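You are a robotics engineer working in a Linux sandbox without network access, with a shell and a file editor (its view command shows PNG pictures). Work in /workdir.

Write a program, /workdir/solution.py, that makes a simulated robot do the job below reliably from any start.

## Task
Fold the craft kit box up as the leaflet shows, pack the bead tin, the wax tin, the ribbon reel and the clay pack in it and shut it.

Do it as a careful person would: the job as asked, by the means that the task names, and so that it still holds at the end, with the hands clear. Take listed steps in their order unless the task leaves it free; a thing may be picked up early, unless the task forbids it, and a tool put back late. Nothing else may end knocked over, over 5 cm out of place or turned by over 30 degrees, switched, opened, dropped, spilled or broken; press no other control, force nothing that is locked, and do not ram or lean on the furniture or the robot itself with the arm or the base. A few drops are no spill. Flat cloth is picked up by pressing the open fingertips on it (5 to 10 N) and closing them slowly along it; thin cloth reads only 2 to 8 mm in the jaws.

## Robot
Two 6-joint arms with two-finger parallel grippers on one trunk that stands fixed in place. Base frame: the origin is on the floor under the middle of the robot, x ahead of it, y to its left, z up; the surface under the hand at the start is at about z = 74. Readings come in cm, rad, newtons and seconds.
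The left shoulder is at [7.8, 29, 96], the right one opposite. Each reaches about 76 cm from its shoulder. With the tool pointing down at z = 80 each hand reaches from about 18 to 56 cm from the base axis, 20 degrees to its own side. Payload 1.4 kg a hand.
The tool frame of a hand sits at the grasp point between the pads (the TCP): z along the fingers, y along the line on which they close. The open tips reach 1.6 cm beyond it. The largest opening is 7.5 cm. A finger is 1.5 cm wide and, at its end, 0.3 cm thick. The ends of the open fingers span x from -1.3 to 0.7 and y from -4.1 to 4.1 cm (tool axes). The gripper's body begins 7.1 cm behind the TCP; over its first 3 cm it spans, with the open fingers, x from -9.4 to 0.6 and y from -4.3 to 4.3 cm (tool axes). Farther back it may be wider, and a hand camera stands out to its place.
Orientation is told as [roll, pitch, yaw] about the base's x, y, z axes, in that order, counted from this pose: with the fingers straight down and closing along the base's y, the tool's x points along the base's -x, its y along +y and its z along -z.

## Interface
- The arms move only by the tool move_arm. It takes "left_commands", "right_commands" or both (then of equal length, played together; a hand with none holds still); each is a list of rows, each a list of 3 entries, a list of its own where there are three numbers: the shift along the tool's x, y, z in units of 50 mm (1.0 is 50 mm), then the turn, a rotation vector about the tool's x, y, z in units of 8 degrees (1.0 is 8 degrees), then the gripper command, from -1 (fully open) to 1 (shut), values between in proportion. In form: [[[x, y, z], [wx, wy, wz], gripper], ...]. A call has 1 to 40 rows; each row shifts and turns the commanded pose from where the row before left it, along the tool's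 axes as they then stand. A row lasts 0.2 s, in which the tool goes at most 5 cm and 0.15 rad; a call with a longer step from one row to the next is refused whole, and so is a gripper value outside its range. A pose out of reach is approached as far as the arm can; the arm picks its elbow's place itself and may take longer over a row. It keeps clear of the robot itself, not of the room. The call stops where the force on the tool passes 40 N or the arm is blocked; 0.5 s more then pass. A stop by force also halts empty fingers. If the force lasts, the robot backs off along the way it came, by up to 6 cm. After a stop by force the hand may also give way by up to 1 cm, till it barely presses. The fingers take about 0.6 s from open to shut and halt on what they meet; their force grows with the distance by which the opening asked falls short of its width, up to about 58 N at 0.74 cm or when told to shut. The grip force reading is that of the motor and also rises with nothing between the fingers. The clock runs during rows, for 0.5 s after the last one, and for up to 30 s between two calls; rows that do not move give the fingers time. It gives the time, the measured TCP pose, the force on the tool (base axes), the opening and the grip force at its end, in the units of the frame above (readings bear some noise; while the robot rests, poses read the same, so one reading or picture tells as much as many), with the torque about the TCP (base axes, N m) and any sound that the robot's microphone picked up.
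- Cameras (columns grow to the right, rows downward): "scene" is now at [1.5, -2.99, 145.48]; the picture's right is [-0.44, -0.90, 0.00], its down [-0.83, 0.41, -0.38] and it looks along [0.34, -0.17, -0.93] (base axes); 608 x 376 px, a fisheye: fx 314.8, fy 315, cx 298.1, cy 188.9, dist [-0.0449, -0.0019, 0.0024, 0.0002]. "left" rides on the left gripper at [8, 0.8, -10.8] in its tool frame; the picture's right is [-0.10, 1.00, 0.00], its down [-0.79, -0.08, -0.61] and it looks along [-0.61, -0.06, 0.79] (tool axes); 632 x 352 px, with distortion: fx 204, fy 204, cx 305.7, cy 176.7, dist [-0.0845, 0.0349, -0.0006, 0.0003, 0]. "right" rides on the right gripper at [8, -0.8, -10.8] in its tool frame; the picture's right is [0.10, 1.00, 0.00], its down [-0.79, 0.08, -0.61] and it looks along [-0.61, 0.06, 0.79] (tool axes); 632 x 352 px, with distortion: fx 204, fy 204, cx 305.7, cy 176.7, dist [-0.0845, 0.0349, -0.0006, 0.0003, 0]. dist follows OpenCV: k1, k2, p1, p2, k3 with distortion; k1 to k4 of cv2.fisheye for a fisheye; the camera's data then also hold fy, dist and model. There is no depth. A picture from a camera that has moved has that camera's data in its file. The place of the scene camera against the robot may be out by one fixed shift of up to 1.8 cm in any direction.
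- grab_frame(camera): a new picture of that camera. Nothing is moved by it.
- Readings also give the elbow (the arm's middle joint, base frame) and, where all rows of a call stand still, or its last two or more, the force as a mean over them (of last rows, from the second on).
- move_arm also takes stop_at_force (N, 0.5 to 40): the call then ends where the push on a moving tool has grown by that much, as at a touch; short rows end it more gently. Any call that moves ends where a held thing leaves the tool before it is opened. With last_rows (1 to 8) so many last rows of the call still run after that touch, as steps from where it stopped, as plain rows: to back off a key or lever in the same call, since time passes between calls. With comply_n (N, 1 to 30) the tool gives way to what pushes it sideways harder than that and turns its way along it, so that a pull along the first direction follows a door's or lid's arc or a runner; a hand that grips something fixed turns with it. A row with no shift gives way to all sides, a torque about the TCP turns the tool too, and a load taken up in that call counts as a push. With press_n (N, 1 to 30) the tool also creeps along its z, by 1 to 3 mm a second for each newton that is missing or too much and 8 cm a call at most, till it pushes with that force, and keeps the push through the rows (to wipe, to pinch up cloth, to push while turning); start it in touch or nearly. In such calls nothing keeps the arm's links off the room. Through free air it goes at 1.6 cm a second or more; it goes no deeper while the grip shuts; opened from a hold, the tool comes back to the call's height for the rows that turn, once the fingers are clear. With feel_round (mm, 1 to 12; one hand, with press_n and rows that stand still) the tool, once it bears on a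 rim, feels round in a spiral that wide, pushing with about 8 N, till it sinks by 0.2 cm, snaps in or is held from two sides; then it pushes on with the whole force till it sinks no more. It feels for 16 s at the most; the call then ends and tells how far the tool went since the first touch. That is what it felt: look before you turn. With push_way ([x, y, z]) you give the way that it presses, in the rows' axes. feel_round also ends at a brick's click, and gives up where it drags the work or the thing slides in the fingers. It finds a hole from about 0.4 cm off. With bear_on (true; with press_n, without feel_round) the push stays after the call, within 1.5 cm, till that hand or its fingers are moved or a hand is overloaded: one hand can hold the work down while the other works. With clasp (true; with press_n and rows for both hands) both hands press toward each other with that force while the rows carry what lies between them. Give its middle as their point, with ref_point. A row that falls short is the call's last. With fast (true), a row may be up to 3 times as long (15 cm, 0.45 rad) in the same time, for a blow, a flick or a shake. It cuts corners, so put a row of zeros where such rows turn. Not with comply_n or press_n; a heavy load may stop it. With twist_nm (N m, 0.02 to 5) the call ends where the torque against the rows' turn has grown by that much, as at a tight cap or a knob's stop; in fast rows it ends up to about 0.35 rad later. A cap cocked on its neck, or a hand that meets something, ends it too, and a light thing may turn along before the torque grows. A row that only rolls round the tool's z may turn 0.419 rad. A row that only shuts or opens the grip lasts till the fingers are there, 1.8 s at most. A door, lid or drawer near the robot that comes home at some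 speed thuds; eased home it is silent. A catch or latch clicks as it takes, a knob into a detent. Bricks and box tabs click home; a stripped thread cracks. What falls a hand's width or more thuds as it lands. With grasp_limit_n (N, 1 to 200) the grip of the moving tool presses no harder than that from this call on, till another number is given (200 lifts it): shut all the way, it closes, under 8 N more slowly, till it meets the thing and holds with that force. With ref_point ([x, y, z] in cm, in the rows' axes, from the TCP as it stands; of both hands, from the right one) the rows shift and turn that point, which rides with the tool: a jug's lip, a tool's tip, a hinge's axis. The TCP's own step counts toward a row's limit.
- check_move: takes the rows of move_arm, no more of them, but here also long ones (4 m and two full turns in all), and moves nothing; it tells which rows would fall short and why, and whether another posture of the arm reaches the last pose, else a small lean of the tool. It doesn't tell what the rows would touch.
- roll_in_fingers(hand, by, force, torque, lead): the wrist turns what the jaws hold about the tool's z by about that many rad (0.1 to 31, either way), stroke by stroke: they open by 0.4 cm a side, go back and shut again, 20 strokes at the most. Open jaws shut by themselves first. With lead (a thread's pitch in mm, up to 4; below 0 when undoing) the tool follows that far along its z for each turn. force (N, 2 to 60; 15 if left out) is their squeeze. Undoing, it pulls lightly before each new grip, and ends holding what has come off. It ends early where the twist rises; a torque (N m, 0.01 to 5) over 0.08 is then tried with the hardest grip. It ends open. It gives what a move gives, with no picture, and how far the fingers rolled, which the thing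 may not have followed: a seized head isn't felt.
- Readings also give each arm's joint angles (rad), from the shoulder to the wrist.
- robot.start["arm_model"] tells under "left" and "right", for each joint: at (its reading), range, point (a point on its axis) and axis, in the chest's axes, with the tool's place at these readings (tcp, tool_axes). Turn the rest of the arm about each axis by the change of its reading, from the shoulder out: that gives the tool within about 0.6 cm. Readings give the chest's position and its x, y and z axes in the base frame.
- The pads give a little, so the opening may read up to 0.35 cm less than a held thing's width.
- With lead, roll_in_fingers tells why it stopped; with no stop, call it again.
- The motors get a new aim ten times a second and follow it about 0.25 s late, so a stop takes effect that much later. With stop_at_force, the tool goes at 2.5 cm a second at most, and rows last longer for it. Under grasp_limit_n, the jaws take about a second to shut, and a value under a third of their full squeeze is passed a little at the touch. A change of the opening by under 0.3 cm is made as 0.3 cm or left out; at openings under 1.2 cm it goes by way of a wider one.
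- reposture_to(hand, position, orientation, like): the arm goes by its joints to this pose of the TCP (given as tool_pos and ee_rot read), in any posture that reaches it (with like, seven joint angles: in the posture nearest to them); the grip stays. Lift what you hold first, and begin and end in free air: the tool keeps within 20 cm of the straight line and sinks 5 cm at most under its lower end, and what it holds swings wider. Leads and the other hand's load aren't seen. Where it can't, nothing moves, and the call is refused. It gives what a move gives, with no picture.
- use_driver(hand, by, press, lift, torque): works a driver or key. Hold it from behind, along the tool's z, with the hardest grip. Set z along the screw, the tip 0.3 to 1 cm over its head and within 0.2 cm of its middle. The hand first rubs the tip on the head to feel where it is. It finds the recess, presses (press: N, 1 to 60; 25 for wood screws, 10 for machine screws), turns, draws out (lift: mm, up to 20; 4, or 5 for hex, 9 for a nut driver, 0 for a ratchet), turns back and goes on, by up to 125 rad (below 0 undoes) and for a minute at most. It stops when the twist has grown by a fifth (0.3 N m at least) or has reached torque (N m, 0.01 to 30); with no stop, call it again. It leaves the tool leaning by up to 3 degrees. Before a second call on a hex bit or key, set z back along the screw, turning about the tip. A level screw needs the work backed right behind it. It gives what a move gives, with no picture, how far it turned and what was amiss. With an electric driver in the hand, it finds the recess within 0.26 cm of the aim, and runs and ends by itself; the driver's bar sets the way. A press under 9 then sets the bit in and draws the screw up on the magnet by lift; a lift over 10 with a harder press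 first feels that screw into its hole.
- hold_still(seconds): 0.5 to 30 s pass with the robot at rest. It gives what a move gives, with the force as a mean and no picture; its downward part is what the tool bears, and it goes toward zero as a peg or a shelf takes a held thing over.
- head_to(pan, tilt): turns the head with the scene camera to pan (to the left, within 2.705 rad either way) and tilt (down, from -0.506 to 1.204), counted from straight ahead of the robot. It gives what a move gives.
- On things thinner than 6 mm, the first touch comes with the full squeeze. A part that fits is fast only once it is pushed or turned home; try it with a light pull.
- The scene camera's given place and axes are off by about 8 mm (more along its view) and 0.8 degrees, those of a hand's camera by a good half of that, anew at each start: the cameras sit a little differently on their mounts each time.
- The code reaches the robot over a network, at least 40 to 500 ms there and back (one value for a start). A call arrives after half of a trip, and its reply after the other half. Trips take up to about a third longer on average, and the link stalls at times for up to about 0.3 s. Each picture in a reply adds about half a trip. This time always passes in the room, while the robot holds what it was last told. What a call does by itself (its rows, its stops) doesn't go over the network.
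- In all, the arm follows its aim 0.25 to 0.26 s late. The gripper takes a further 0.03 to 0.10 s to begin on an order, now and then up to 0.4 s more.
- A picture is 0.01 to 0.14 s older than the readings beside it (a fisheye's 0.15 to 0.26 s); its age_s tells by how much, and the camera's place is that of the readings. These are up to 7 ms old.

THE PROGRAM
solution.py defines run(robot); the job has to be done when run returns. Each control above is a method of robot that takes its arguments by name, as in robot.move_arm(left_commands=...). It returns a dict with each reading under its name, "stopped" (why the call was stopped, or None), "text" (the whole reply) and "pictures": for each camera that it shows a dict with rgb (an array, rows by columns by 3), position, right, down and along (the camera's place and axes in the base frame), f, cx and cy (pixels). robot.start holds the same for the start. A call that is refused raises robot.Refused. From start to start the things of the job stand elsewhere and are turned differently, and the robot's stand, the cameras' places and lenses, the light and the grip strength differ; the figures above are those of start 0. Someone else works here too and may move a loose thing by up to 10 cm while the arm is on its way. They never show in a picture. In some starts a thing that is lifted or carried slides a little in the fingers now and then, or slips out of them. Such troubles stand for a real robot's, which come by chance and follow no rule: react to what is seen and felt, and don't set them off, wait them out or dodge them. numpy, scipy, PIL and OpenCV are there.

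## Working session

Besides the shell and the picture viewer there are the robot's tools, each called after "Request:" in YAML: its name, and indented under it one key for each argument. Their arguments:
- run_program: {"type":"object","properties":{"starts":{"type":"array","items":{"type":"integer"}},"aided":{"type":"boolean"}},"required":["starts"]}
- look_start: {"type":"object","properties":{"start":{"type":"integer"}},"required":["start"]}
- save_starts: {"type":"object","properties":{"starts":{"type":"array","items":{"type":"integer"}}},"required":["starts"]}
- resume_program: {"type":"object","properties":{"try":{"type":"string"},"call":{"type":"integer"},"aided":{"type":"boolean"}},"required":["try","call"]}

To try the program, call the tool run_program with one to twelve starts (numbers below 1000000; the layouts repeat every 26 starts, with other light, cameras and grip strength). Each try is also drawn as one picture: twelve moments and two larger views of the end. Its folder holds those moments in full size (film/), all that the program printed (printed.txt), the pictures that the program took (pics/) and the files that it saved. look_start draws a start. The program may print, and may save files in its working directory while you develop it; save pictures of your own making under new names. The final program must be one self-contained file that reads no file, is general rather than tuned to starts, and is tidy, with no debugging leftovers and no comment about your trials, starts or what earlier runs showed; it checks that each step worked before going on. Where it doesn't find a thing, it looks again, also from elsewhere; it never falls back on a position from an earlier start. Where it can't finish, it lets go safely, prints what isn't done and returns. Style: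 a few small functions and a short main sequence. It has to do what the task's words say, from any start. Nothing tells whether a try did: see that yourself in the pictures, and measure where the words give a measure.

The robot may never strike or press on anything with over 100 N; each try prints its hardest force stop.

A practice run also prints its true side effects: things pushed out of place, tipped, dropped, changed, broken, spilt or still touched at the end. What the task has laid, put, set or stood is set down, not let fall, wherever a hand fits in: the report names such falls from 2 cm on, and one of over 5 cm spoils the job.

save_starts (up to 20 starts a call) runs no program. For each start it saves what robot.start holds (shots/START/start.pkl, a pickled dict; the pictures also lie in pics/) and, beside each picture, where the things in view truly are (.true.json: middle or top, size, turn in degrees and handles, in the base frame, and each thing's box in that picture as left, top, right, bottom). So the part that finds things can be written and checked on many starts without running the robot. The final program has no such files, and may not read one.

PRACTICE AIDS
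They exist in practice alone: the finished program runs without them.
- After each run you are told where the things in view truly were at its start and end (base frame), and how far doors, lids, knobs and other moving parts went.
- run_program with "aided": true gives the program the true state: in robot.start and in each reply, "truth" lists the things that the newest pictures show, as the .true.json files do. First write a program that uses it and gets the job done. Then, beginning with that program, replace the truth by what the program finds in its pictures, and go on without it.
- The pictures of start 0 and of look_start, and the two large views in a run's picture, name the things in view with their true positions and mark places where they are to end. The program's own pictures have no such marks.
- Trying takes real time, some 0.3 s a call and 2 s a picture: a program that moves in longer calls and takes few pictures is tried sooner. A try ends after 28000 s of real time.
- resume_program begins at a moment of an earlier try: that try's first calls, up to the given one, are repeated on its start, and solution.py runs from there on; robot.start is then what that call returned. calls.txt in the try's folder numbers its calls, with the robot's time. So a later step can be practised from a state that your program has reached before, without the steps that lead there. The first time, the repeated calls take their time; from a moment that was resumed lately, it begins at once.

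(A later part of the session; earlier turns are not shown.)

```bash
cd /workdir; awk '$1>=303 && $1<=335' runs/058_start7/moves.txt | cut -c1-180; echo; awk '$1>=346 && $1<=376' runs/058_start1/moves.txt | cut -c1-180
```

```text
303 r rows 8 t756.7 at 31.9,-7.0,75.7 miss -0.8,-0.4,-0.6 lead -0.1,0.2,-0.0 1 deg want 0,0,0 F 0,1,1 w7.5/7.5 g0 [37.0 3.1 y50] 
304 l rows 9 t759.5 at 32.2,10.6,76.2 miss 0.1,0.1,-0.2 lead -0.7,0.3,-0.7 2 deg want 0,0,0 F 1,0,4 w0.2/0.0 g54 [37.3 3.4 y51] F85 lfe89 rfe90
304 r rows 9 t759.5 at 34.9,-4.4,77.8 miss 0.4,-0.0,0.0 lead 1.3,1.6,1.0 4 deg want 2,2,0 F -2,-2,-0 w7.5/7.5 g0 [37.3 3.4 y51] 
305 l rows 5 t761.6 at 32.1,10.8,76.1 miss 0.1,0.2,-0.4 lead -2.5,2.7,-3.3 8 deg want 0,0,-18 F 0,2,21 w0.2/0.0 g54 [37.3 3.4 y51] 
306 r rows 3 t763.1 at 36.2,-3.2,77.2 miss -1.0,-1.8,-1.1 lead -1.0,-0.2,-1.4 3 deg want -1,-1,-4 F -1,-4,5 w5.5/4.8 g50 [37.3 3.4 y51] F36 T98 I22 lfe85 RS87
307 r rows 1 t764.3 at 36.0,-3.3,77.0 miss -1.1,-2.0,-1.3 lead 0.1,1.5,-0.4 3 deg want 0,2,-4 F -2,-6,6 w5.1/4.8 g19 [37.3 3.4 y51] F34 T51 I75 RS89 rfe88
308 r rows 1 t765.6 at 36.1,-3.2,77.0 miss -1.1,-1.9,-1.3 lead 1.1,3.1,0.6 7 deg want 1,5,-4 F -3,-9,8 w5.1/4.8 g19 [37.3 3.4 y51] 
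309 r rows 1 t766.8 at 36.1,-3.1,77.1 miss -1.0,-1.8,-1.2 lead 2.1,4.5,1.7 12 deg want 2,7,-4 F -2,-10,8 w5.1/4.8 g18 [37.3 3.4 y51] 
310 r rows 3 t768.4 at 36.0,-3.2,76.8 miss -0.9,-1.6,-0.6 lead 0.4,2.3,-0.5 4 deg want 0,4,-5 F -3,-7,8 w4.9/4.2 g52 [37.3 3.4 y51] F43 T34 I92 lfe95 rfe98
311 r rows 1 t769.7 at 36.0,-3.2,76.8 miss -0.9,-1.6,-0.5 lead 1.2,3.6,-0.0 8 deg want 2,6,-6 F -3,-10,9 w4.9/4.2 g51 [37.3 3.4 y51] 
312 r rows 1 t770.9 at 36.1,-3.1,76.8 miss -0.9,-1.5,-0.5 lead 2.0,4.9,0.6 11 deg want 3,8,-7 F -3,-12,10 w4.9/4.2 g51 [37.3 3.4 y51] 
313 r rows 1 t772.0 at 36.1,-3.1,76.8 miss -0.8,-1.5,-0.5 lead 2.5,5.5,1.1 13 deg want 3,9,-7 F -3,-12,10 w4.9/4.2 g51 [37.3 3.4 y51] 
314 r rows 2 t773.4 at 35.9,-3.2,76.7 miss -0.5,-1.0,0.2 lead 0.7,2.9,-0.9 6 deg want 1,5,-5 F -4,-9,10 w4.9/3.4 g51 [37.3 3.4 y51] F49 T31 lfe103 rfe102
315 r rows 1 t774.8 at 35.9,-3.2,76.7 miss -0.4,-1.0,0.2 lead 1.0,3.6,-0.9 8 deg want 2,7,-7 F -3,-9,14 w4.9/3.4 g51 [37.3 3.4 y51] 
316 r rows 1 t776.0 at 36.0,-3.2,76.7 miss -0.4,-0.9,0.2 lead 1.3,4.1,-0.9 9 deg want 2,8,-9 F -3,-11,15 w4.9/3.4 g51 [37.3 3.4 y51] lfe102
317 r rows 1 t777.3 at 36.0,-3.2,76.7 miss -0.4,-0.9,0.2 lead 1.4,4.0,-0.9 9 deg want 2,8,-9 F -3,-11,14 w4.9/3.4 g51 [37.3 3.4 y51] 
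318 r rows 4 t779.1 at 34.8,-4.5,76.6 miss -0.3,-0.9,1.4 lead 0.3,0.7,-1.0 2 deg want 0,0,0 F 1,-3,10 w4.9/2.2 g50 [37.3 3.4 y51] F52 lfe100 rfe98
319 r rows 3 t780.6 at 34.8,-4.5,76.6 miss -0.2,-0.7,0.8 lead -0.3,0.2,-0.5 1 deg want 0,0,0 F 1,-2,7 w4.9/0.0 g50 [37.3 3.4 y51] lfe96 rfe95
320 r rows 3 t782.2 at 34.7,-4.8,76.5 miss -0.2,-0.9,0.7 lead 0.3,0.9,-0.3 3 deg want 0,0,0 F -0,-2,7 w4.9/0.0 g50 [37.3 3.4 y51] F45 lfe87 rfe87
321 r rows 8 t784.8 at 35.1,-4.2,76.7 miss 0.3,-0.1,0.9 lead -0.7,-0.5,-2.1 3 deg want 0,0,-4 F -4,-3,9 w4.9/0.0 g50 [37.3 3.4 y51] F63 T27 lfe132 rfe107
322 r rows 5 t786.9 at 34.9,-4.5,76.7 miss -0.2,-0.7,0.9 lead 0.2,0.8,-0.4 3 deg want 0,0,0 F 0,-2,7 w4.9/0.0 g50 [37.3 3.4 y51] F52 T29 lfe87 rfe87
323 r rows 5 t788.8 at 34.6,-4.8,76.5 miss -0.3,-0.9,0.7 lead 0.4,1.0,-0.2 3 deg want 0,0,0 F 1,-4,7 w4.9/0.0 g49 [37.3 3.4 y51] F42 T31
324 r rows 10 t791.8 at 35.0,-4.2,76.7 miss 0.2,-0.1,0.9 lead -0.6,-0.4,-2.1 3 deg want 0,0,-4 F -3,-3,9 w4.9/0.0 g49 [37.3 3.5 y51] F62 T27 lfe134 rfe107
325 r rows 5 t793.8 at 34.9,-4.5,76.7 miss -0.1,-0.7,0.9 lead 0.2,0.9,-0.4 3 deg want 0,0,0 F -1,-1,7 w4.9/0.0 g49 [37.3 3.5 y51] F52 T29 lfe87 rfe87
326 r rows 6 t796.1 at 34.5,-4.9,76.4 miss -0.4,-1.0,0.6 lead 0.5,1.1,-0.1 3 deg want 0,0,0 F 0,-4,8 w4.9/0.0 g49 [37.3 3.5 y51] F38 T32 rfe86
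327 r rows 11 t799.3 at 35.0,-4.2,76.7 miss 0.2,-0.2,0.9 lead -0.6,-0.4,-2.1 3 deg want 0,0,-4 F -4,-3,9 w4.9/0.0 g49 [37.3 3.5 y51] F62 T27 lfe138 rfe106
328 r rows 8 t802.0 at 36.5,-4.8,79.1 miss -0.1,0.3,-2.4 lead 0.7,-0.3,3.5 2 deg want 0,0,0 F -0,3,-11 w4.9/3.0 g48 [38.5 2.1 y52 t7] F71 T19 B-4 LS92 lfe102 RS84 rfe93
329 l rows 10 t805.2 at 32.4,10.3,82.6 miss 0.4,-0.2,0.1 lead 0.0,0.1,0.8 1 deg want 0,0,0 F 0,-0,-1 w3.0/3.0 g0 [38.5 1.8 y51 t10] F64 B-6 LS85 lfe86 rfe86
333 r rows 22 t814.5 at 31.2,-25.4,96.5 miss 2.2,2.6,-1.5 lead -3.0,-2.6,1.6 28 deg want 0,0,0 F 1,2,1 w3.1/3.0 g3 [40.7 -23.3 y-49 t39] F42 T23 I34 B-38 lfe83 RS81 rfe81

346 r rows 1 t756.8 at 35.4,-5.4,76.3 miss -0.1,-1.2,-0.6 lead -0.3,0.1,-1.1 1 deg want 0,-0,-3 F -0,-2,7 w4.8/4.8 g0 [34.9 0.3 y103] 
347 r rows 1 t757.6 at 35.4,-5.2,76.3 miss -0.1,-1.1,-0.6 lead -0.2,1.0,-0.7 3 deg want 0,2,-2 F -0,-3,8 w4.8/4.8 g1 [34.9 0.3 y103] 
348 r rows 1 t758.5 at 35.4,-5.2,76.3 miss -0.1,-1.0,-0.6 lead -0.1,1.9,-0.2 5 deg want -0,4,-2 F -1,-4,6 w4.9/4.8 g1 [34.9 0.3 y103] 
349 r rows 3 t759.8 at 35.3,-4.3,76.4 miss -0.2,0.0,-0.3 lead 0.3,0.1,-0.0 1 deg want 0,1,-3 F 0,0,0 w4.2/4.2 g0 [34.9 0.3 y103] F70 T45 I2
350 r rows 2 t761.4 at 35.5,-5.5,76.1 miss -0.0,-0.9,-0.4 lead -0.2,-0.0,-0.7 3 deg want 1,-1,-2 F -1,-2,-1 w3.3/3.4 g5 [34.8 0.3 y103] F73
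353 l rows 2 t764.6 at 41.9,5.7,76.4 miss 0.0,-0.0,0.1 lead -0.0,0.0,-0.0 0 deg want 0,0,0 F 0,2,-1 w4.0/4.0 g0 [34.9 0.4 y103] RS81
354 l rows 5 t766.3 at 42.0,5.6,86.0 miss 0.1,-0.1,-0.0 lead 0.2,-0.1,1.2 0 deg want 0,0,0 F 0,-0,-0 w4.0/4.0 g0 [34.9 0.5 y103] 
355 r rows 2 t767.6 at 36.0,-7.2,75.9 miss 0.0,-0.0,0.0 lead -0.0,0.0,-0.0 0 deg want 0,0,0 F -0,2,-1 w4.0/4.0 g0 [34.6 2.2 y102] F60
356 r rows 6 t769.5 at 36.2,-7.1,86.3 miss 0.2,0.0,0.3 lead 0.1,0.1,0.9 1 deg want 0,0,0 F 0,-1,-1 w4.0/4.0 g0 [34.5 2.2 y102] F52 T41
357 l rows 20 t774.2 at 28.9,27.8,98.0 miss -0.1,-0.2,-0.0 lead -0.7,0.4,0.1 1 deg want 0,0,0 F 1,-0,2 w4.0/4.0 g0 [34.5 2.2 y102] 
358 r rows 9 t776.7 at 28.6,-28.1,98.3 miss -0.4,-0.1,0.3 lead -0.4,-0.3,-0.2 1 deg want 0,0,0 F 1,1,-0 w4.0/4.0 g0 [34.5 2.2 y102] 
360 r rows 22 t783.1 at 26.6,-2.1,82.7 miss -0.0,0.5,0.2 lead 0.2,0.3,-0.7 1 deg want 0,0,0 F -1,-1,1 w4.0/4.0 g0 [34.5 2.2 y102] 
362 r rows 10 t786.8 at 26.4,-2.5,76.2 miss -0.1,0.1,-0.3 lead -0.5,-0.5,-0.8 1 deg want 0,0,0 F -0,-1,3 w0.2/0.0 g55 [34.9 2.3 y101] LS92 lfe89
363 r rows 8 t789.3 at 26.9,-2.2,82.5 miss 0.1,0.3,0.0 lead 0.2,0.1,1.0 1 deg want 0,0,0 F 0,0,-0 w3.0/3.0 g0 [34.9 2.3 y101] LS86 lfe86
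364 r rows 22 t794.4 at 28.6,-27.9,98.0 miss -0.4,0.1,-0.0 lead -0.4,-0.4,0.1 1 deg want 0,0,0 F 2,0,1 w3.0/3.0 g0 [34.9 2.3 y101] 
365 l rows 17 t798.5 at 41.4,9.2,81.7 miss -0.2,0.3,-0.2 lead -0.4,-0.4,-0.9 2 deg want 0,0,0 F -1,0,0 w4.0/4.0 g0 [34.9 2.3 y101] 
367 l rows 9 t802.0 at 41.9,7.3,76.2 miss -0.3,0.1,-0.3 lead -0.2,0.3,-0.9 1 deg want 0,0,0 F -0,1,3 w0.2/0.0 g55 [34.6 2.2 y101] L-2 RS90
368 l rows 5 t803.7 at 41.7,7.7,75.9 miss -0.5,0.5,-0.6 lead -5.7,4.0,-5.3 15 deg want 0,0,-18 F -0,-2,20 w0.2/0.0 g55 [34.6 2.2 y101] 
369 r rows 13 t807.0 at 36.1,-8.7,82.6 miss -0.3,-0.1,-0.4 lead -0.4,0.2,-0.4 1 deg want 0,0,0 F -1,-0,-0 w7.5/7.5 g0 [34.7 2.2 y101] 
371 l rows 6 t809.3 at 42.0,7.3,76.2 miss -0.2,0.2,-0.3 lead -0.3,0.2,-0.8 1 deg want 0,0,0 F 0,-0,5 w0.2/0.0 g55 [34.7 2.2 y101] 
372 r rows 8 t811.5 at 36.3,-9.5,76.4 miss -0.2,-1.1,0.3 lead -0.8,1.1,-1.1 3 deg want 0,0,0 F -0,-8,4 w7.5/7.5 g1 [35.0 3.2 y98] F16 T53
373 l rows 9 t814.0 at 42.4,7.9,76.2 miss 0.2,0.8,-0.3 lead -0.7,-0.3,-0.8 3 deg want 0,0,0 F 0,4,5 w0.2/0.0 g55 [35.1 3.4 y98] F88 lfe91
373 r rows 9 t814.0 at 35.7,-4.2,79.9 miss -0.2,1.2,2.1 lead 0.4,0.5,-0.9 1 deg want -1,3,0 F -2,-3,5 w7.5/7.5 g0 [35.1 3.4 y98] 
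374 l rows 5 t815.7 at 42.2,8.2,75.8 miss 0.0,1.1,-0.6 lead -6.2,3.4,-5.2 16 deg want 0,0,-18 F 0,3,20 w0.2/0.0 g54 [35.1 3.4 y98] 
375 r rows 5 t817.4 at 35.1,-0.2,81.6 miss -0.2,2.2,4.9 lead -0.3,-4.7,-6.9 13 deg want 1,-3,-3 F -4,-1,28 w4.7/4.8 g0 [35.1 3.4 y98] F91 T96 LS91 lfe95 rfe93
```

View /workdir/runs/058_start7/film.png

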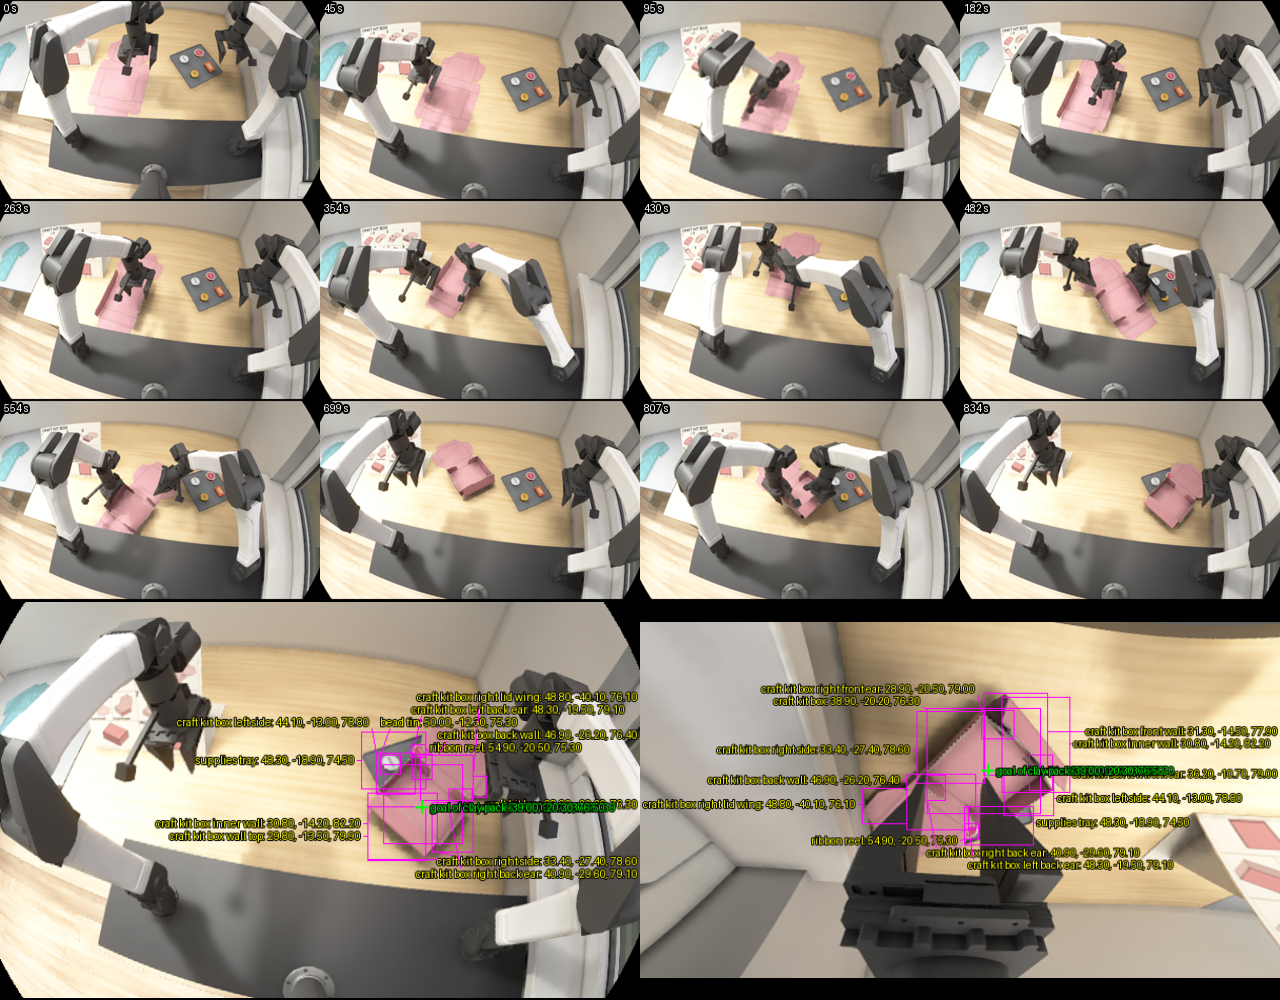

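```bash
cd /workdir; ls; ls dev; wc -l dev/p*.py; ls runs | tail -20
```

```text
__pycache__
dev
pics
runs
shots
solution.py
start0
tmp
devlib.py
last.sh
logs.sh
mall.sh
mk.sh
mock.py
mont.py
old
p1_motion.py
p2_model.py
p3_vision.py
p4_planning.py
p5_1flaps.py
p5_2ears.py
p5_3front.py
p5_4back.py
p5_5pack.py
p5_6shut.py
p6_main.py
reg.py
sub.py
truth.py
vt.py
x1.py
x2.py
x3.py
x4.py
x5.py
  246 dev/p1_motion.py
  150 dev/p2_model.py
  266 dev/p3_vision.py
  377 dev/p4_planning.py
  113 dev/p5_1flaps.py
   82 dev/p5_2ears.py
  112 dev/p5_3front.py
   23 dev/p5_4back.py
  215 dev/p5_5pack.py
   76 dev/p5_6shut.py
   19 dev/p6_main.py
 1679 total
052_start10
052_start13
052_start20
053_start0
054_start13
055_start0
056_start0
056_start1
056_start12
056_start19
056_start23
057_start0
058_start0
058_start1
058_start12
058_start2
058_start3
058_start5
058_start7
058_start8
```

```bash
cd /workdir; cat dev/p1_motion.py dev/p2_model.py
```

```text
"""Folds the craft kit box as its leaflet shows, packs the four supplies in it and shuts it."""
from collections import Counter, namedtuple
from contextlib import suppress
from functools import lru_cache
from itertools import product

import cv2
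import numpy as np
from scipy.optimize import least_squares
from scipy.spatial import ConvexHull
from scipy.spatial.transform import Rotation

TABLE = 74.0
DOWN = np.diag([-1.0, 1.0, -1.0])
TIP = np.array([-0.3, 0.0, 1.6])
WRIST = np.array([-4.4, 0.0, -16.63])
UPPER, FORE, LINK, BEND = 26.4, 25.225, 7.4, 0.2402
LOW = np.array([-2.5, -1.5, 0.45, -1.53, 0.05, -2.05])
HIGH = np.array([2.5, 2.03, 3.0, 1.53, 3.09, 2.05])
STIFFNESS = np.array([80.0, 80, 80, 10, 10, 10])
PLAY = np.radians([0.25, 1.15, 0.95, 0.9, 0.6, 0.9])
LEAD = 11.5
MOUNT = 17.5, 88.0
OPEN = 7.5
Z = np.array([0.0, 0.0, 1.0])

# A point of the tool (off) is to be at a place (at), turned as R, with this opening, pushing with this force.
Way = namedtuple('Way', 'at R off width force')


class Failed(Exception):
    """A step could not be done."""


class Halted(Exception):
    """A move was stopped, or a hand did not get to where it should."""


# ---------------------------------------------------------------- the arms

def vec(*a):
    return np.array(a, float)


def unit(v):
    return v / (np.linalg.norm(v, axis=-1, keepdims=True) + 1e-9)


def turn(axis, degrees):
    """Rotation matrices about x (0), y (1) or z (2)."""
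    a = np.radians(degrees)
    i, j = (axis + 1) % 3, (axis + 2) % 3
    R = np.zeros(np.shape(a) + (3, 3))
    R[..., axis, axis] = 1
    R[..., i, i] = R[..., j, j] = np.cos(a)
    R[..., j, i], R[..., i, j] = np.sin(a), -np.sin(a)
    return R


def apply(R, v):
    return np.einsum('...ij,...j->...i', R, v)


def inverse(side, p, R):
    """Joint angles for TCP poses; side is 1 for the left arm and -1 for the right one."""
    w = p + apply(R, WRIST) - vec(6, 30 * side, 96)
    heading = np.arctan2(w[..., 1], w[..., 0])
    M = turn(2, -np.degrees(heading)) @ R @ DOWN
    pitch = np.arctan2(M[..., 0, 2], M[..., 2, 2])
    r = np.hypot(w[..., 0], w[..., 1]) - 2 + LINK * np.sin(pitch)
    z = w[..., 2] + LINK * np.cos(pitch)
    c = (r * r + z * z - UPPER ** 2 - FORE ** 2) / (2 * UPPER * FORE)
    elbow = np.arccos(np.clip(c, -1, 1))
    q2 = np.arctan2(r, z) - np.arctan2(FORE * np.sin(elbow), UPPER + FORE * np.cos(elbow))
    q3 = elbow + BEND - np.maximum(c - 1, 0)
    return np.stack([-side * heading, q2, q3, np.pi + pitch - q2 - q3,
                     np.pi / 2 - side * np.arcsin(np.clip(M[..., 1, 2], -1, 1)),
                     side * np.arctan2(M[..., 1, 0], M[..., 1, 1])], -1)


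def forward(side, q):
    """TCP place and axes, and a point and the axis of each joint."""
    d = np.degrees(q)
    H = turn(2, -side * d[..., 0])
    A = H @ turn(1, d[..., 1])
    B = A @ turn(1, d[..., 2] - np.degrees(BEND))
    C = H @ turn(1, d[..., 1:4].sum(-1) - 180)
    R = C @ turn(0, side * (d[..., 4] - 90)) @ turn(2, side * d[..., 5]) @ DOWN
    shoulder = vec(6, 30 * side, 96) + 2 * H[..., 0]
    elbow = shoulder + UPPER * A[..., 2]
    knuckle = elbow + FORE * B[..., 2]
    wrist = knuckle - LINK * C[..., 2]
    points = np.stack([shoulder - 2 * H[..., 0], shoulder, elbow, knuckle, wrist, wrist], -2)
    axes = np.stack([-side * H[..., 2], H[..., 1], H[..., 1], H[..., 1], side * C[..., 0], -side * R[..., 2]], -2)
    return wrist - apply(R, WRIST), R, points, axes


def loaded(side, at, R, off, force):
    """Joint angles of a pose, and the angles to aim at so that the soft arm pushes with a force there."""
    q = inverse(side, at - apply(R, off), R)
    _, _, points, axes = forward(side, q)
    torque = np.einsum('...ij,...j->...i', np.cross(axes, (at[..., None, :] - points) / 100), force)
    return q, q + torque / STIFFNESS


def slack(q):
    """How far the joints are from their ends, in rad."""
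    return np.minimum(q - LOW, HIGH - q).min(-1)


def between(a, b, step, n=1):
    """Ways from a to b, a row apart."""
    spin = Rotation.from_matrix(a.R.T @ b.R).as_rotvec()
    span = max(np.linalg.norm(b.at - a.at), np.linalg.norm(spin) * 14, np.linalg.norm(b.force - a.force) / 4)
    n = max(n, int(np.ceil(span / step)))
    mix = lambda x, y, t: x + (y - x) * t
    return [Way(mix(a.at, b.at, t), a.R @ Rotation.from_rotvec(spin * t).as_matrix(), mix(a.off, b.off, t),
                a.width if b.width is None else mix(a.width, b.width, t), mix(a.force, b.force, t)) for t in np.arange(1, n + 1) / n]


class Arm:
    """Turns wanted poses into rows, making up for the softness, the friction and the errors of the joints."""

    def __init__(self, rig, name):
        self.rig, self.name, self.side = rig, name, 1 if name == 'left' else -1
        self.offsets, self.shift = np.zeros(6), np.zeros(3)
        self.home = Way(vec(29, 28 * self.side, TABLE + 24), DOWN, TIP, OPEN, np.zeros(3))
        self.adopt(self.width())

    def read(self, what):
        return np.array(self.rig.reply[f'{self.name}_{what}'], float)

    def width(self):
        return float(self.read('gripper_width'))

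    def reading(self):
        return self.read('tool_pos'), Rotation.from_euler('xyz', self.read('ee_rot')).as_matrix() @ DOWN

    def joints(self):
        return inverse(self.side, *self.reading()) + self.offsets

    def pose(self):
        p, R = forward(self.side, self.joints())[:2]
        return p + self.shift, R

    def point(self, off=TIP):
        p, R = self.pose()
        return p + R @ off

    def miss(self):
        return self.way.at - self.point(self.way.off)

    def balls(self):
        """The arm's balls where it is and where it is aimed."""
        return arm_balls(self.side, np.array([self.joints(), inverse(self.side, *self.aim) + self.offsets]), self.width()) + self.shift

    def solve(self, way):
        return inverse(self.side, way.at - self.shift - way.R @ way.off, way.R)

    def adopt(self, width):
        """Takes the pose that the arm has for the one that is wanted."""
        self.aim, self.q, self.play = self.reading(), self.joints(), np.zeros(6)
        self.way = Way(self.point(), self.pose()[1], TIP, width, np.zeros(3))

    def anchor(self):
        """Makes the commanded pose a known one again."""
        before = self.aim, self.q, self.play, self.way
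        self.adopt(self.way.width)
        try:
            self.rig.call('reposture_to', hand=self.name, position=self.read('tool_pos').tolist(), orientation=self.read('ee_rot').tolist())
        except self.rig.robot.Refused:
            self.aim, self.q, self.play, self.way = before

    def here(self, goal):
        """The present way, told for the same point of the tool as the goal."""
        return self.way._replace(at=self.way.at + self.way.R @ (goal.off - self.way.off), off=goal.off)

    def rows(self, goal, step, n=1):
        rows = []
        for way in between(self.here(goal), goal, step, n):
            q, aim = loaded(self.side, way.at - self.shift, way.R, way.off, way.force)
            aim = q + (aim - q) * LEAD / max(LEAD, np.linalg.norm(np.diff(forward(self.side, np.array([q, aim]))[0], axis=0)))
            self.play = np.clip(self.play + (q - self.q) / 0.008, -1, 1)
            self.q, self.way = q, way
            rows += self.reach(*forward(self.side, np.clip(aim + PLAY * self.play - self.offsets, LOW, HIGH))[:2], way.width)
        return rows

    def reach(self, p, R, width):
        p0, R0 = self.aim
        spin = Rotation.from_matrix(R0.T @ R).as_rotvec()
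        n = int(max(np.linalg.norm(p - p0) / 4.9, np.linalg.norm(spin) / 0.147)) + 1
        self.aim = p, R
        return [[((R0 @ Rotation.from_rotvec(spin * i / n).as_matrix()).T @ (p - p0) / n / 5).tolist(),
                 (spin / n / np.radians(8)).tolist(), float(np.clip(1 - 2 * width / OPEN, -1, 1))] for i in range(n)]

    def go(self, *ways, **options):
        self.rig.play({self: ways}, **options)

    def insist(self, most=12):
        """Pushes harder till the tool is at its place."""
        _, _, points, axes = forward(self.side, self.q)
        J = np.cross(axes, (self.way.at - points) / 100)
        for _ in range(3):
            if np.linalg.norm(self.miss()) > 0.5:
                force = self.way.force + np.linalg.solve(100 * J.T @ (J / STIFFNESS[:, None]) + 0.1 * np.eye(3), self.miss())
                self.go(self.way._replace(force=force * min(1, most / np.linalg.norm(force))))

    def grip(self, width, limit=200, still=1):
        self.go(self.way._replace(width=width), step=9, still=still, grasp_limit_n=limit)


class Rig:
    def __init__(self, robot):
        self.robot, self.reply = robot, robot.start
        self.arms = self.left, self.right = Arm(self, 'left'), Arm(self, 'right')

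    def call(self, control, **arguments):
        self.reply = getattr(self.robot, control)(**arguments)
        return self.reply

    def other(self, arm):
        return self.right if arm is self.left else self.left

    def play(self, moves, step=1.0, still=0, **options):
        """Plays the arms' lists of ways side by side, way for way."""
        rows = {arm: [] for arm in moves}
        rest = lambda part, n: [[[0, 0, 0], [0, 0, 0], part[-1][2]]] * n
        for ways in zip(*moves.values()):
            n = max(len(between(arm.here(way), way, step)) for arm, way in zip(moves, ways))
            for arm, way in zip(moves, ways):
                rows[arm] += arm.rows(way, step, n)
            length = max(map(len, rows.values()))
            for part in rows.values():
                part += rest(part, length - len(part))
        for i in range(0, length + still, 40):
            commands = {arm.name + '_commands': (part + rest(part, still))[i:i + 40] for arm, part in rows.items()}
            reply = self.call('move_arm', **commands, **options)
            if reply['stopped'] or 'out of reach' in reply['text']:
                for arm in moves:
                    arm.adopt(arm.way.width)
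                raise Halted(reply['stopped'] or 'a pose is out of reach')
        if any(np.linalg.norm(arm.miss()) > 3.5 for arm in moves):
            raise Halted('a hand has strayed')

    def picture(self, camera):
        return self.robot.grab_frame(camera=camera)['pictures'][camera]


# ---------------------------------------------------------------- the box

CARD = 0.3


def across(points):
    """A panel that is the same on both sides of the blank's middle line."""
    return points + [(u, -v) for u, v in reversed(points)]


# The flat blank: u runs from the front to the lid, v to the left. Each panel: parent, point and axis of its crease, outline.
PANELS = {
    'base': (None, None, None, across([(-7.65, 8.65), (7.65, 8.65)])),
    'front': ('base', (-7.65, 0), (0, 1), across([(-12.45, 8.75), (-7.65, 8.75)])),
    'top': ('front', (-12.45, 0), (0, 1), across([(-13.14, 8.4), (-12.45, 8.4)])),
    'inner': ('top', (-13.14, 0), (0, 1), across([(-17.7, 8.35), (-13.14, 8.35)])),
    'back': ('base', (7.65, 0), (0, -1), across([(7.65, 8.6), (12.45, 8.6)])),
    'lid': ('back', (12.45, 0), (0, -1), across([(12.45, 8.2), (26.75, 8.2)])),
    'tuck': ('lid', (26.75, 0), (0, -1), across([(26.75, 7.5), (30.8, 6.5)])),
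}
for s, name in ((1, 'left'), (-1, 'right')):
    for part, parent, point, axis, outline in (
            ('side', 'base', (0, 8.65), (s, 0), [(-7.32, 8.65), (7.32, 8.65), (7.32, 13.45), (-7.32, 13.45)]),
            ('front ear', name + ' side', (-7.32, 0), (0, 1), [(-7.32, 8.9), (-7.32, 13.35), (-12.2, 13.35), (-13.15, 12.4), (-13.15, 8.9)]),
            ('back ear', name + ' side', (7.32, 0), (0, -1), [(7.32, 8.9), (7.32, 13.35), (11.8, 13.35), (12.7, 12.4), (12.7, 8.9)]),
            ('wing', 'lid', (0, 8.2), (s, 0), [(12.8, 8.2), (14.5, 10.3), (16, 11.5), (17.8, 12.1), (25.1, 12.1), (26.2, 8.2)])):
        PANELS[f'{name} {part}'] = (parent, (point[0], s * point[1]), axis, [(u, s * v) for u, v in outline])


def edge_points():
    """Points along the edges of the flat panels, with the edge's direction and the panel's number."""
    rows = []
    for n, (_, _, _, outline) in enumerate(PANELS.values()):
        corners = np.pad(outline, ((0, 0), (0, 1)))
        for a, b in zip(corners, np.roll(corners, -1, 0)):
            count = max(int(np.linalg.norm(b - a) / 0.55), 1)
            rows += [(*(a + (b - a) * (i + 0.5) / count), *unit(b - a), n) for i in range(count)]
    rows = np.array(rows)
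    return rows[:, :3], rows[:, 3:6], rows[:, 6].astype(int)


def lineage(panel):
    return [panel] + lineage(PANELS[panel][0]) if panel else []


SIDES = {1: 'left side', -1: 'right side'}
WALLS = [panel for panel in PANELS if panel != 'base']
EDGES, SPARSE = edge_points(), 7
MIDDLES = np.array([[*np.mean(outline, 0), 0] for _, _, _, outline in PANELS.values()])
HINGES = np.array([[(*(point or (0, 0)), 0), (*(axis or (0, 0)), 0)] for _, point, axis, _ in PANELS.values()])
MOVED_BY = np.array([[hinge in lineage(panel) for hinge in PANELS] for panel in PANELS])


class Box:
    """Where the box is, how far each crease is folded, and how far its front is tipped up while the lid stays put; in degrees."""

    def __init__(self, x, y, yaw, angles=(), tilt=0.0):
        self.x, self.y, self.yaw, self.tilt = x, y, yaw, tilt
        self.R = turn(2, yaw) @ turn(1, tilt)
        self.origin = vec(x, y, TABLE) + (turn(2, yaw) - self.R) @ vec(7.65, 0, 0)
        self.angles = {**dict.fromkeys(PANELS, 0.0), **dict(angles)}

    def folded(self, tilt=None, **angles):
        return Box(self.x, self.y, self.yaw, {**self.angles, **angles}, self.tilt if tilt is None else tilt)

    def moved(self, x=0.0, y=0.0, yaw=0.0):
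        return Box(x, y, yaw, self.angles, self.tilt)

    def changed(self, by):
        return Box(*(getattr(self, k) + by.get(k, 0) for k in ('x', 'y', 'yaw')),
                   {k: a + by.get(k, 0) for k, a in self.angles.items()}, self.tilt + by.get('tilt', 0))

    def frame(self, panel):
        """Turn and shift that take a panel from the flat blank to its place, in the box's axes."""
        parent, point, axis, _ = PANELS[panel]
        if parent is None:
            return np.eye(3), vec(0, 0, CARD / 2)
        R, t = self.frame(parent)
        fold, point = turn(int(axis[0] == 0), sum(axis) * (self.angles[panel] + self.tilt * (panel == 'back'))), vec(*point, 0)
        return R @ fold, t + R @ (point - fold @ point)

    def on(self, panel, u, v, w=0.0):
        R, t = self.frame(panel)
        return R @ vec(u, v, w) + t

    def world(self, p):
        return self.origin + np.asarray(p) @ self.R.T

    def local(self, p):
        return (p - self.origin) @ self.R

    def frames(self):
        """The turns and shifts of all panels in the base frame."""
        R, t = zip(*map(self.frame, PANELS))
        return self.R @ np.array(R), self.world(t)

    def rim(self):
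        """Points along the edges of all panels, in the base frame."""
        R, t = self.frames()
        points, _, panel = (part[::SPARSE] for part in EDGES)
        return apply(R[panel], points) + t[panel]

    def distance(self, points, panels=PANELS):
        """How far points are from the nearest of these panels."""
        points, least = self.local(points), np.inf
        for panel in panels:
            R, t = self.frame(panel)
            outline = np.pad(PANELS[panel][3], ((0, 0), (0, 1)))
            p = (points - t) @ R
            least = np.minimum(least, np.linalg.norm(p - np.clip(p, outline.min(0), outline.max(0)), axis=-1))
        return least - CARD / 2

    def way(self, at, R, width=None, force=(0, 0, 0), off=TIP):
        """A way given in the box's axes."""
        return Way(self.world(at), self.R @ R @ DOWN, off, width, self.R @ vec(*force))


def finger(width, side):
    """The end of one finger in the tool's frame."""
    return TIP + vec(0, side * width / 2, 0)


# Balls that fill the hand, in the tool's frame: x, y, z, radius, and the way that the ball goes as the jaws open.
HAND = np.array([(x, y, -7, 1.9, 0) for x in (-7.5, -4.4, -1.3) for y in (-2.5, 0, 2.5)]
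                + [(-4.4, 0, z, 3.2, 0) for z in (-11, -14, -17)] + [(x, 0, -12, r, 0) for x, r in ((1, 1.6), (4, 1.8), (8.7, 2.9))]
                + [(x, s * r, z, r, s) for s in (-1, 1) for x, z, r in (
                    (-0.2, 0.9, 0.4), (-0.2, -1, 0.55), (-1.9, -1, 0.55), (-0.5, -3.3, 1), (-3.4, -3.3, 1), (-1, -5, 1.4), (-5.5, -5, 1.4))])
FINGER_BALL = 15
RADII = np.concatenate([HAND[:, 3], (3.7, 4.5, 4.7, 3.7, 3.5, 3.3, 5, 6.3, 5.8, 4.5)])


def hand_balls(p, R, width):
    local = HAND[:, :3] + np.multiply.outer(width, HAND[:, 4:] * (0, 0.5, 0))
    return p[..., None, :] + local @ np.swapaxes(R, -1, -2)


def arm_balls(side, q, width):
    """The middles of the balls that fill the hand and the arm at these joint angles."""
    p, R, joints, axes = forward(side, q)
    shoulder, elbow, knuckle, wrist = (joints[..., i:i + 1, :] for i in (1, 2, 3, 4))
    return np.concatenate([hand_balls(p, R, width), wrist + 6.6 * side * axes[..., 4:5, :], (wrist + knuckle) / 2]
                          + [knuckle + (elbow - knuckle) * t for t in (0, 0.2, 0.4, 0.6, 0.8, 1)]
                          + [elbow + (shoulder - elbow) * t for t in (0.25, 0.5)], -2)


def apart(a, b):
    """The least distance between the balls of two arms."""
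    return (np.linalg.norm(a[..., :, None, :] - b[..., None, :, :], axis=-1) - RADII[:, None] - RADII).min()
```

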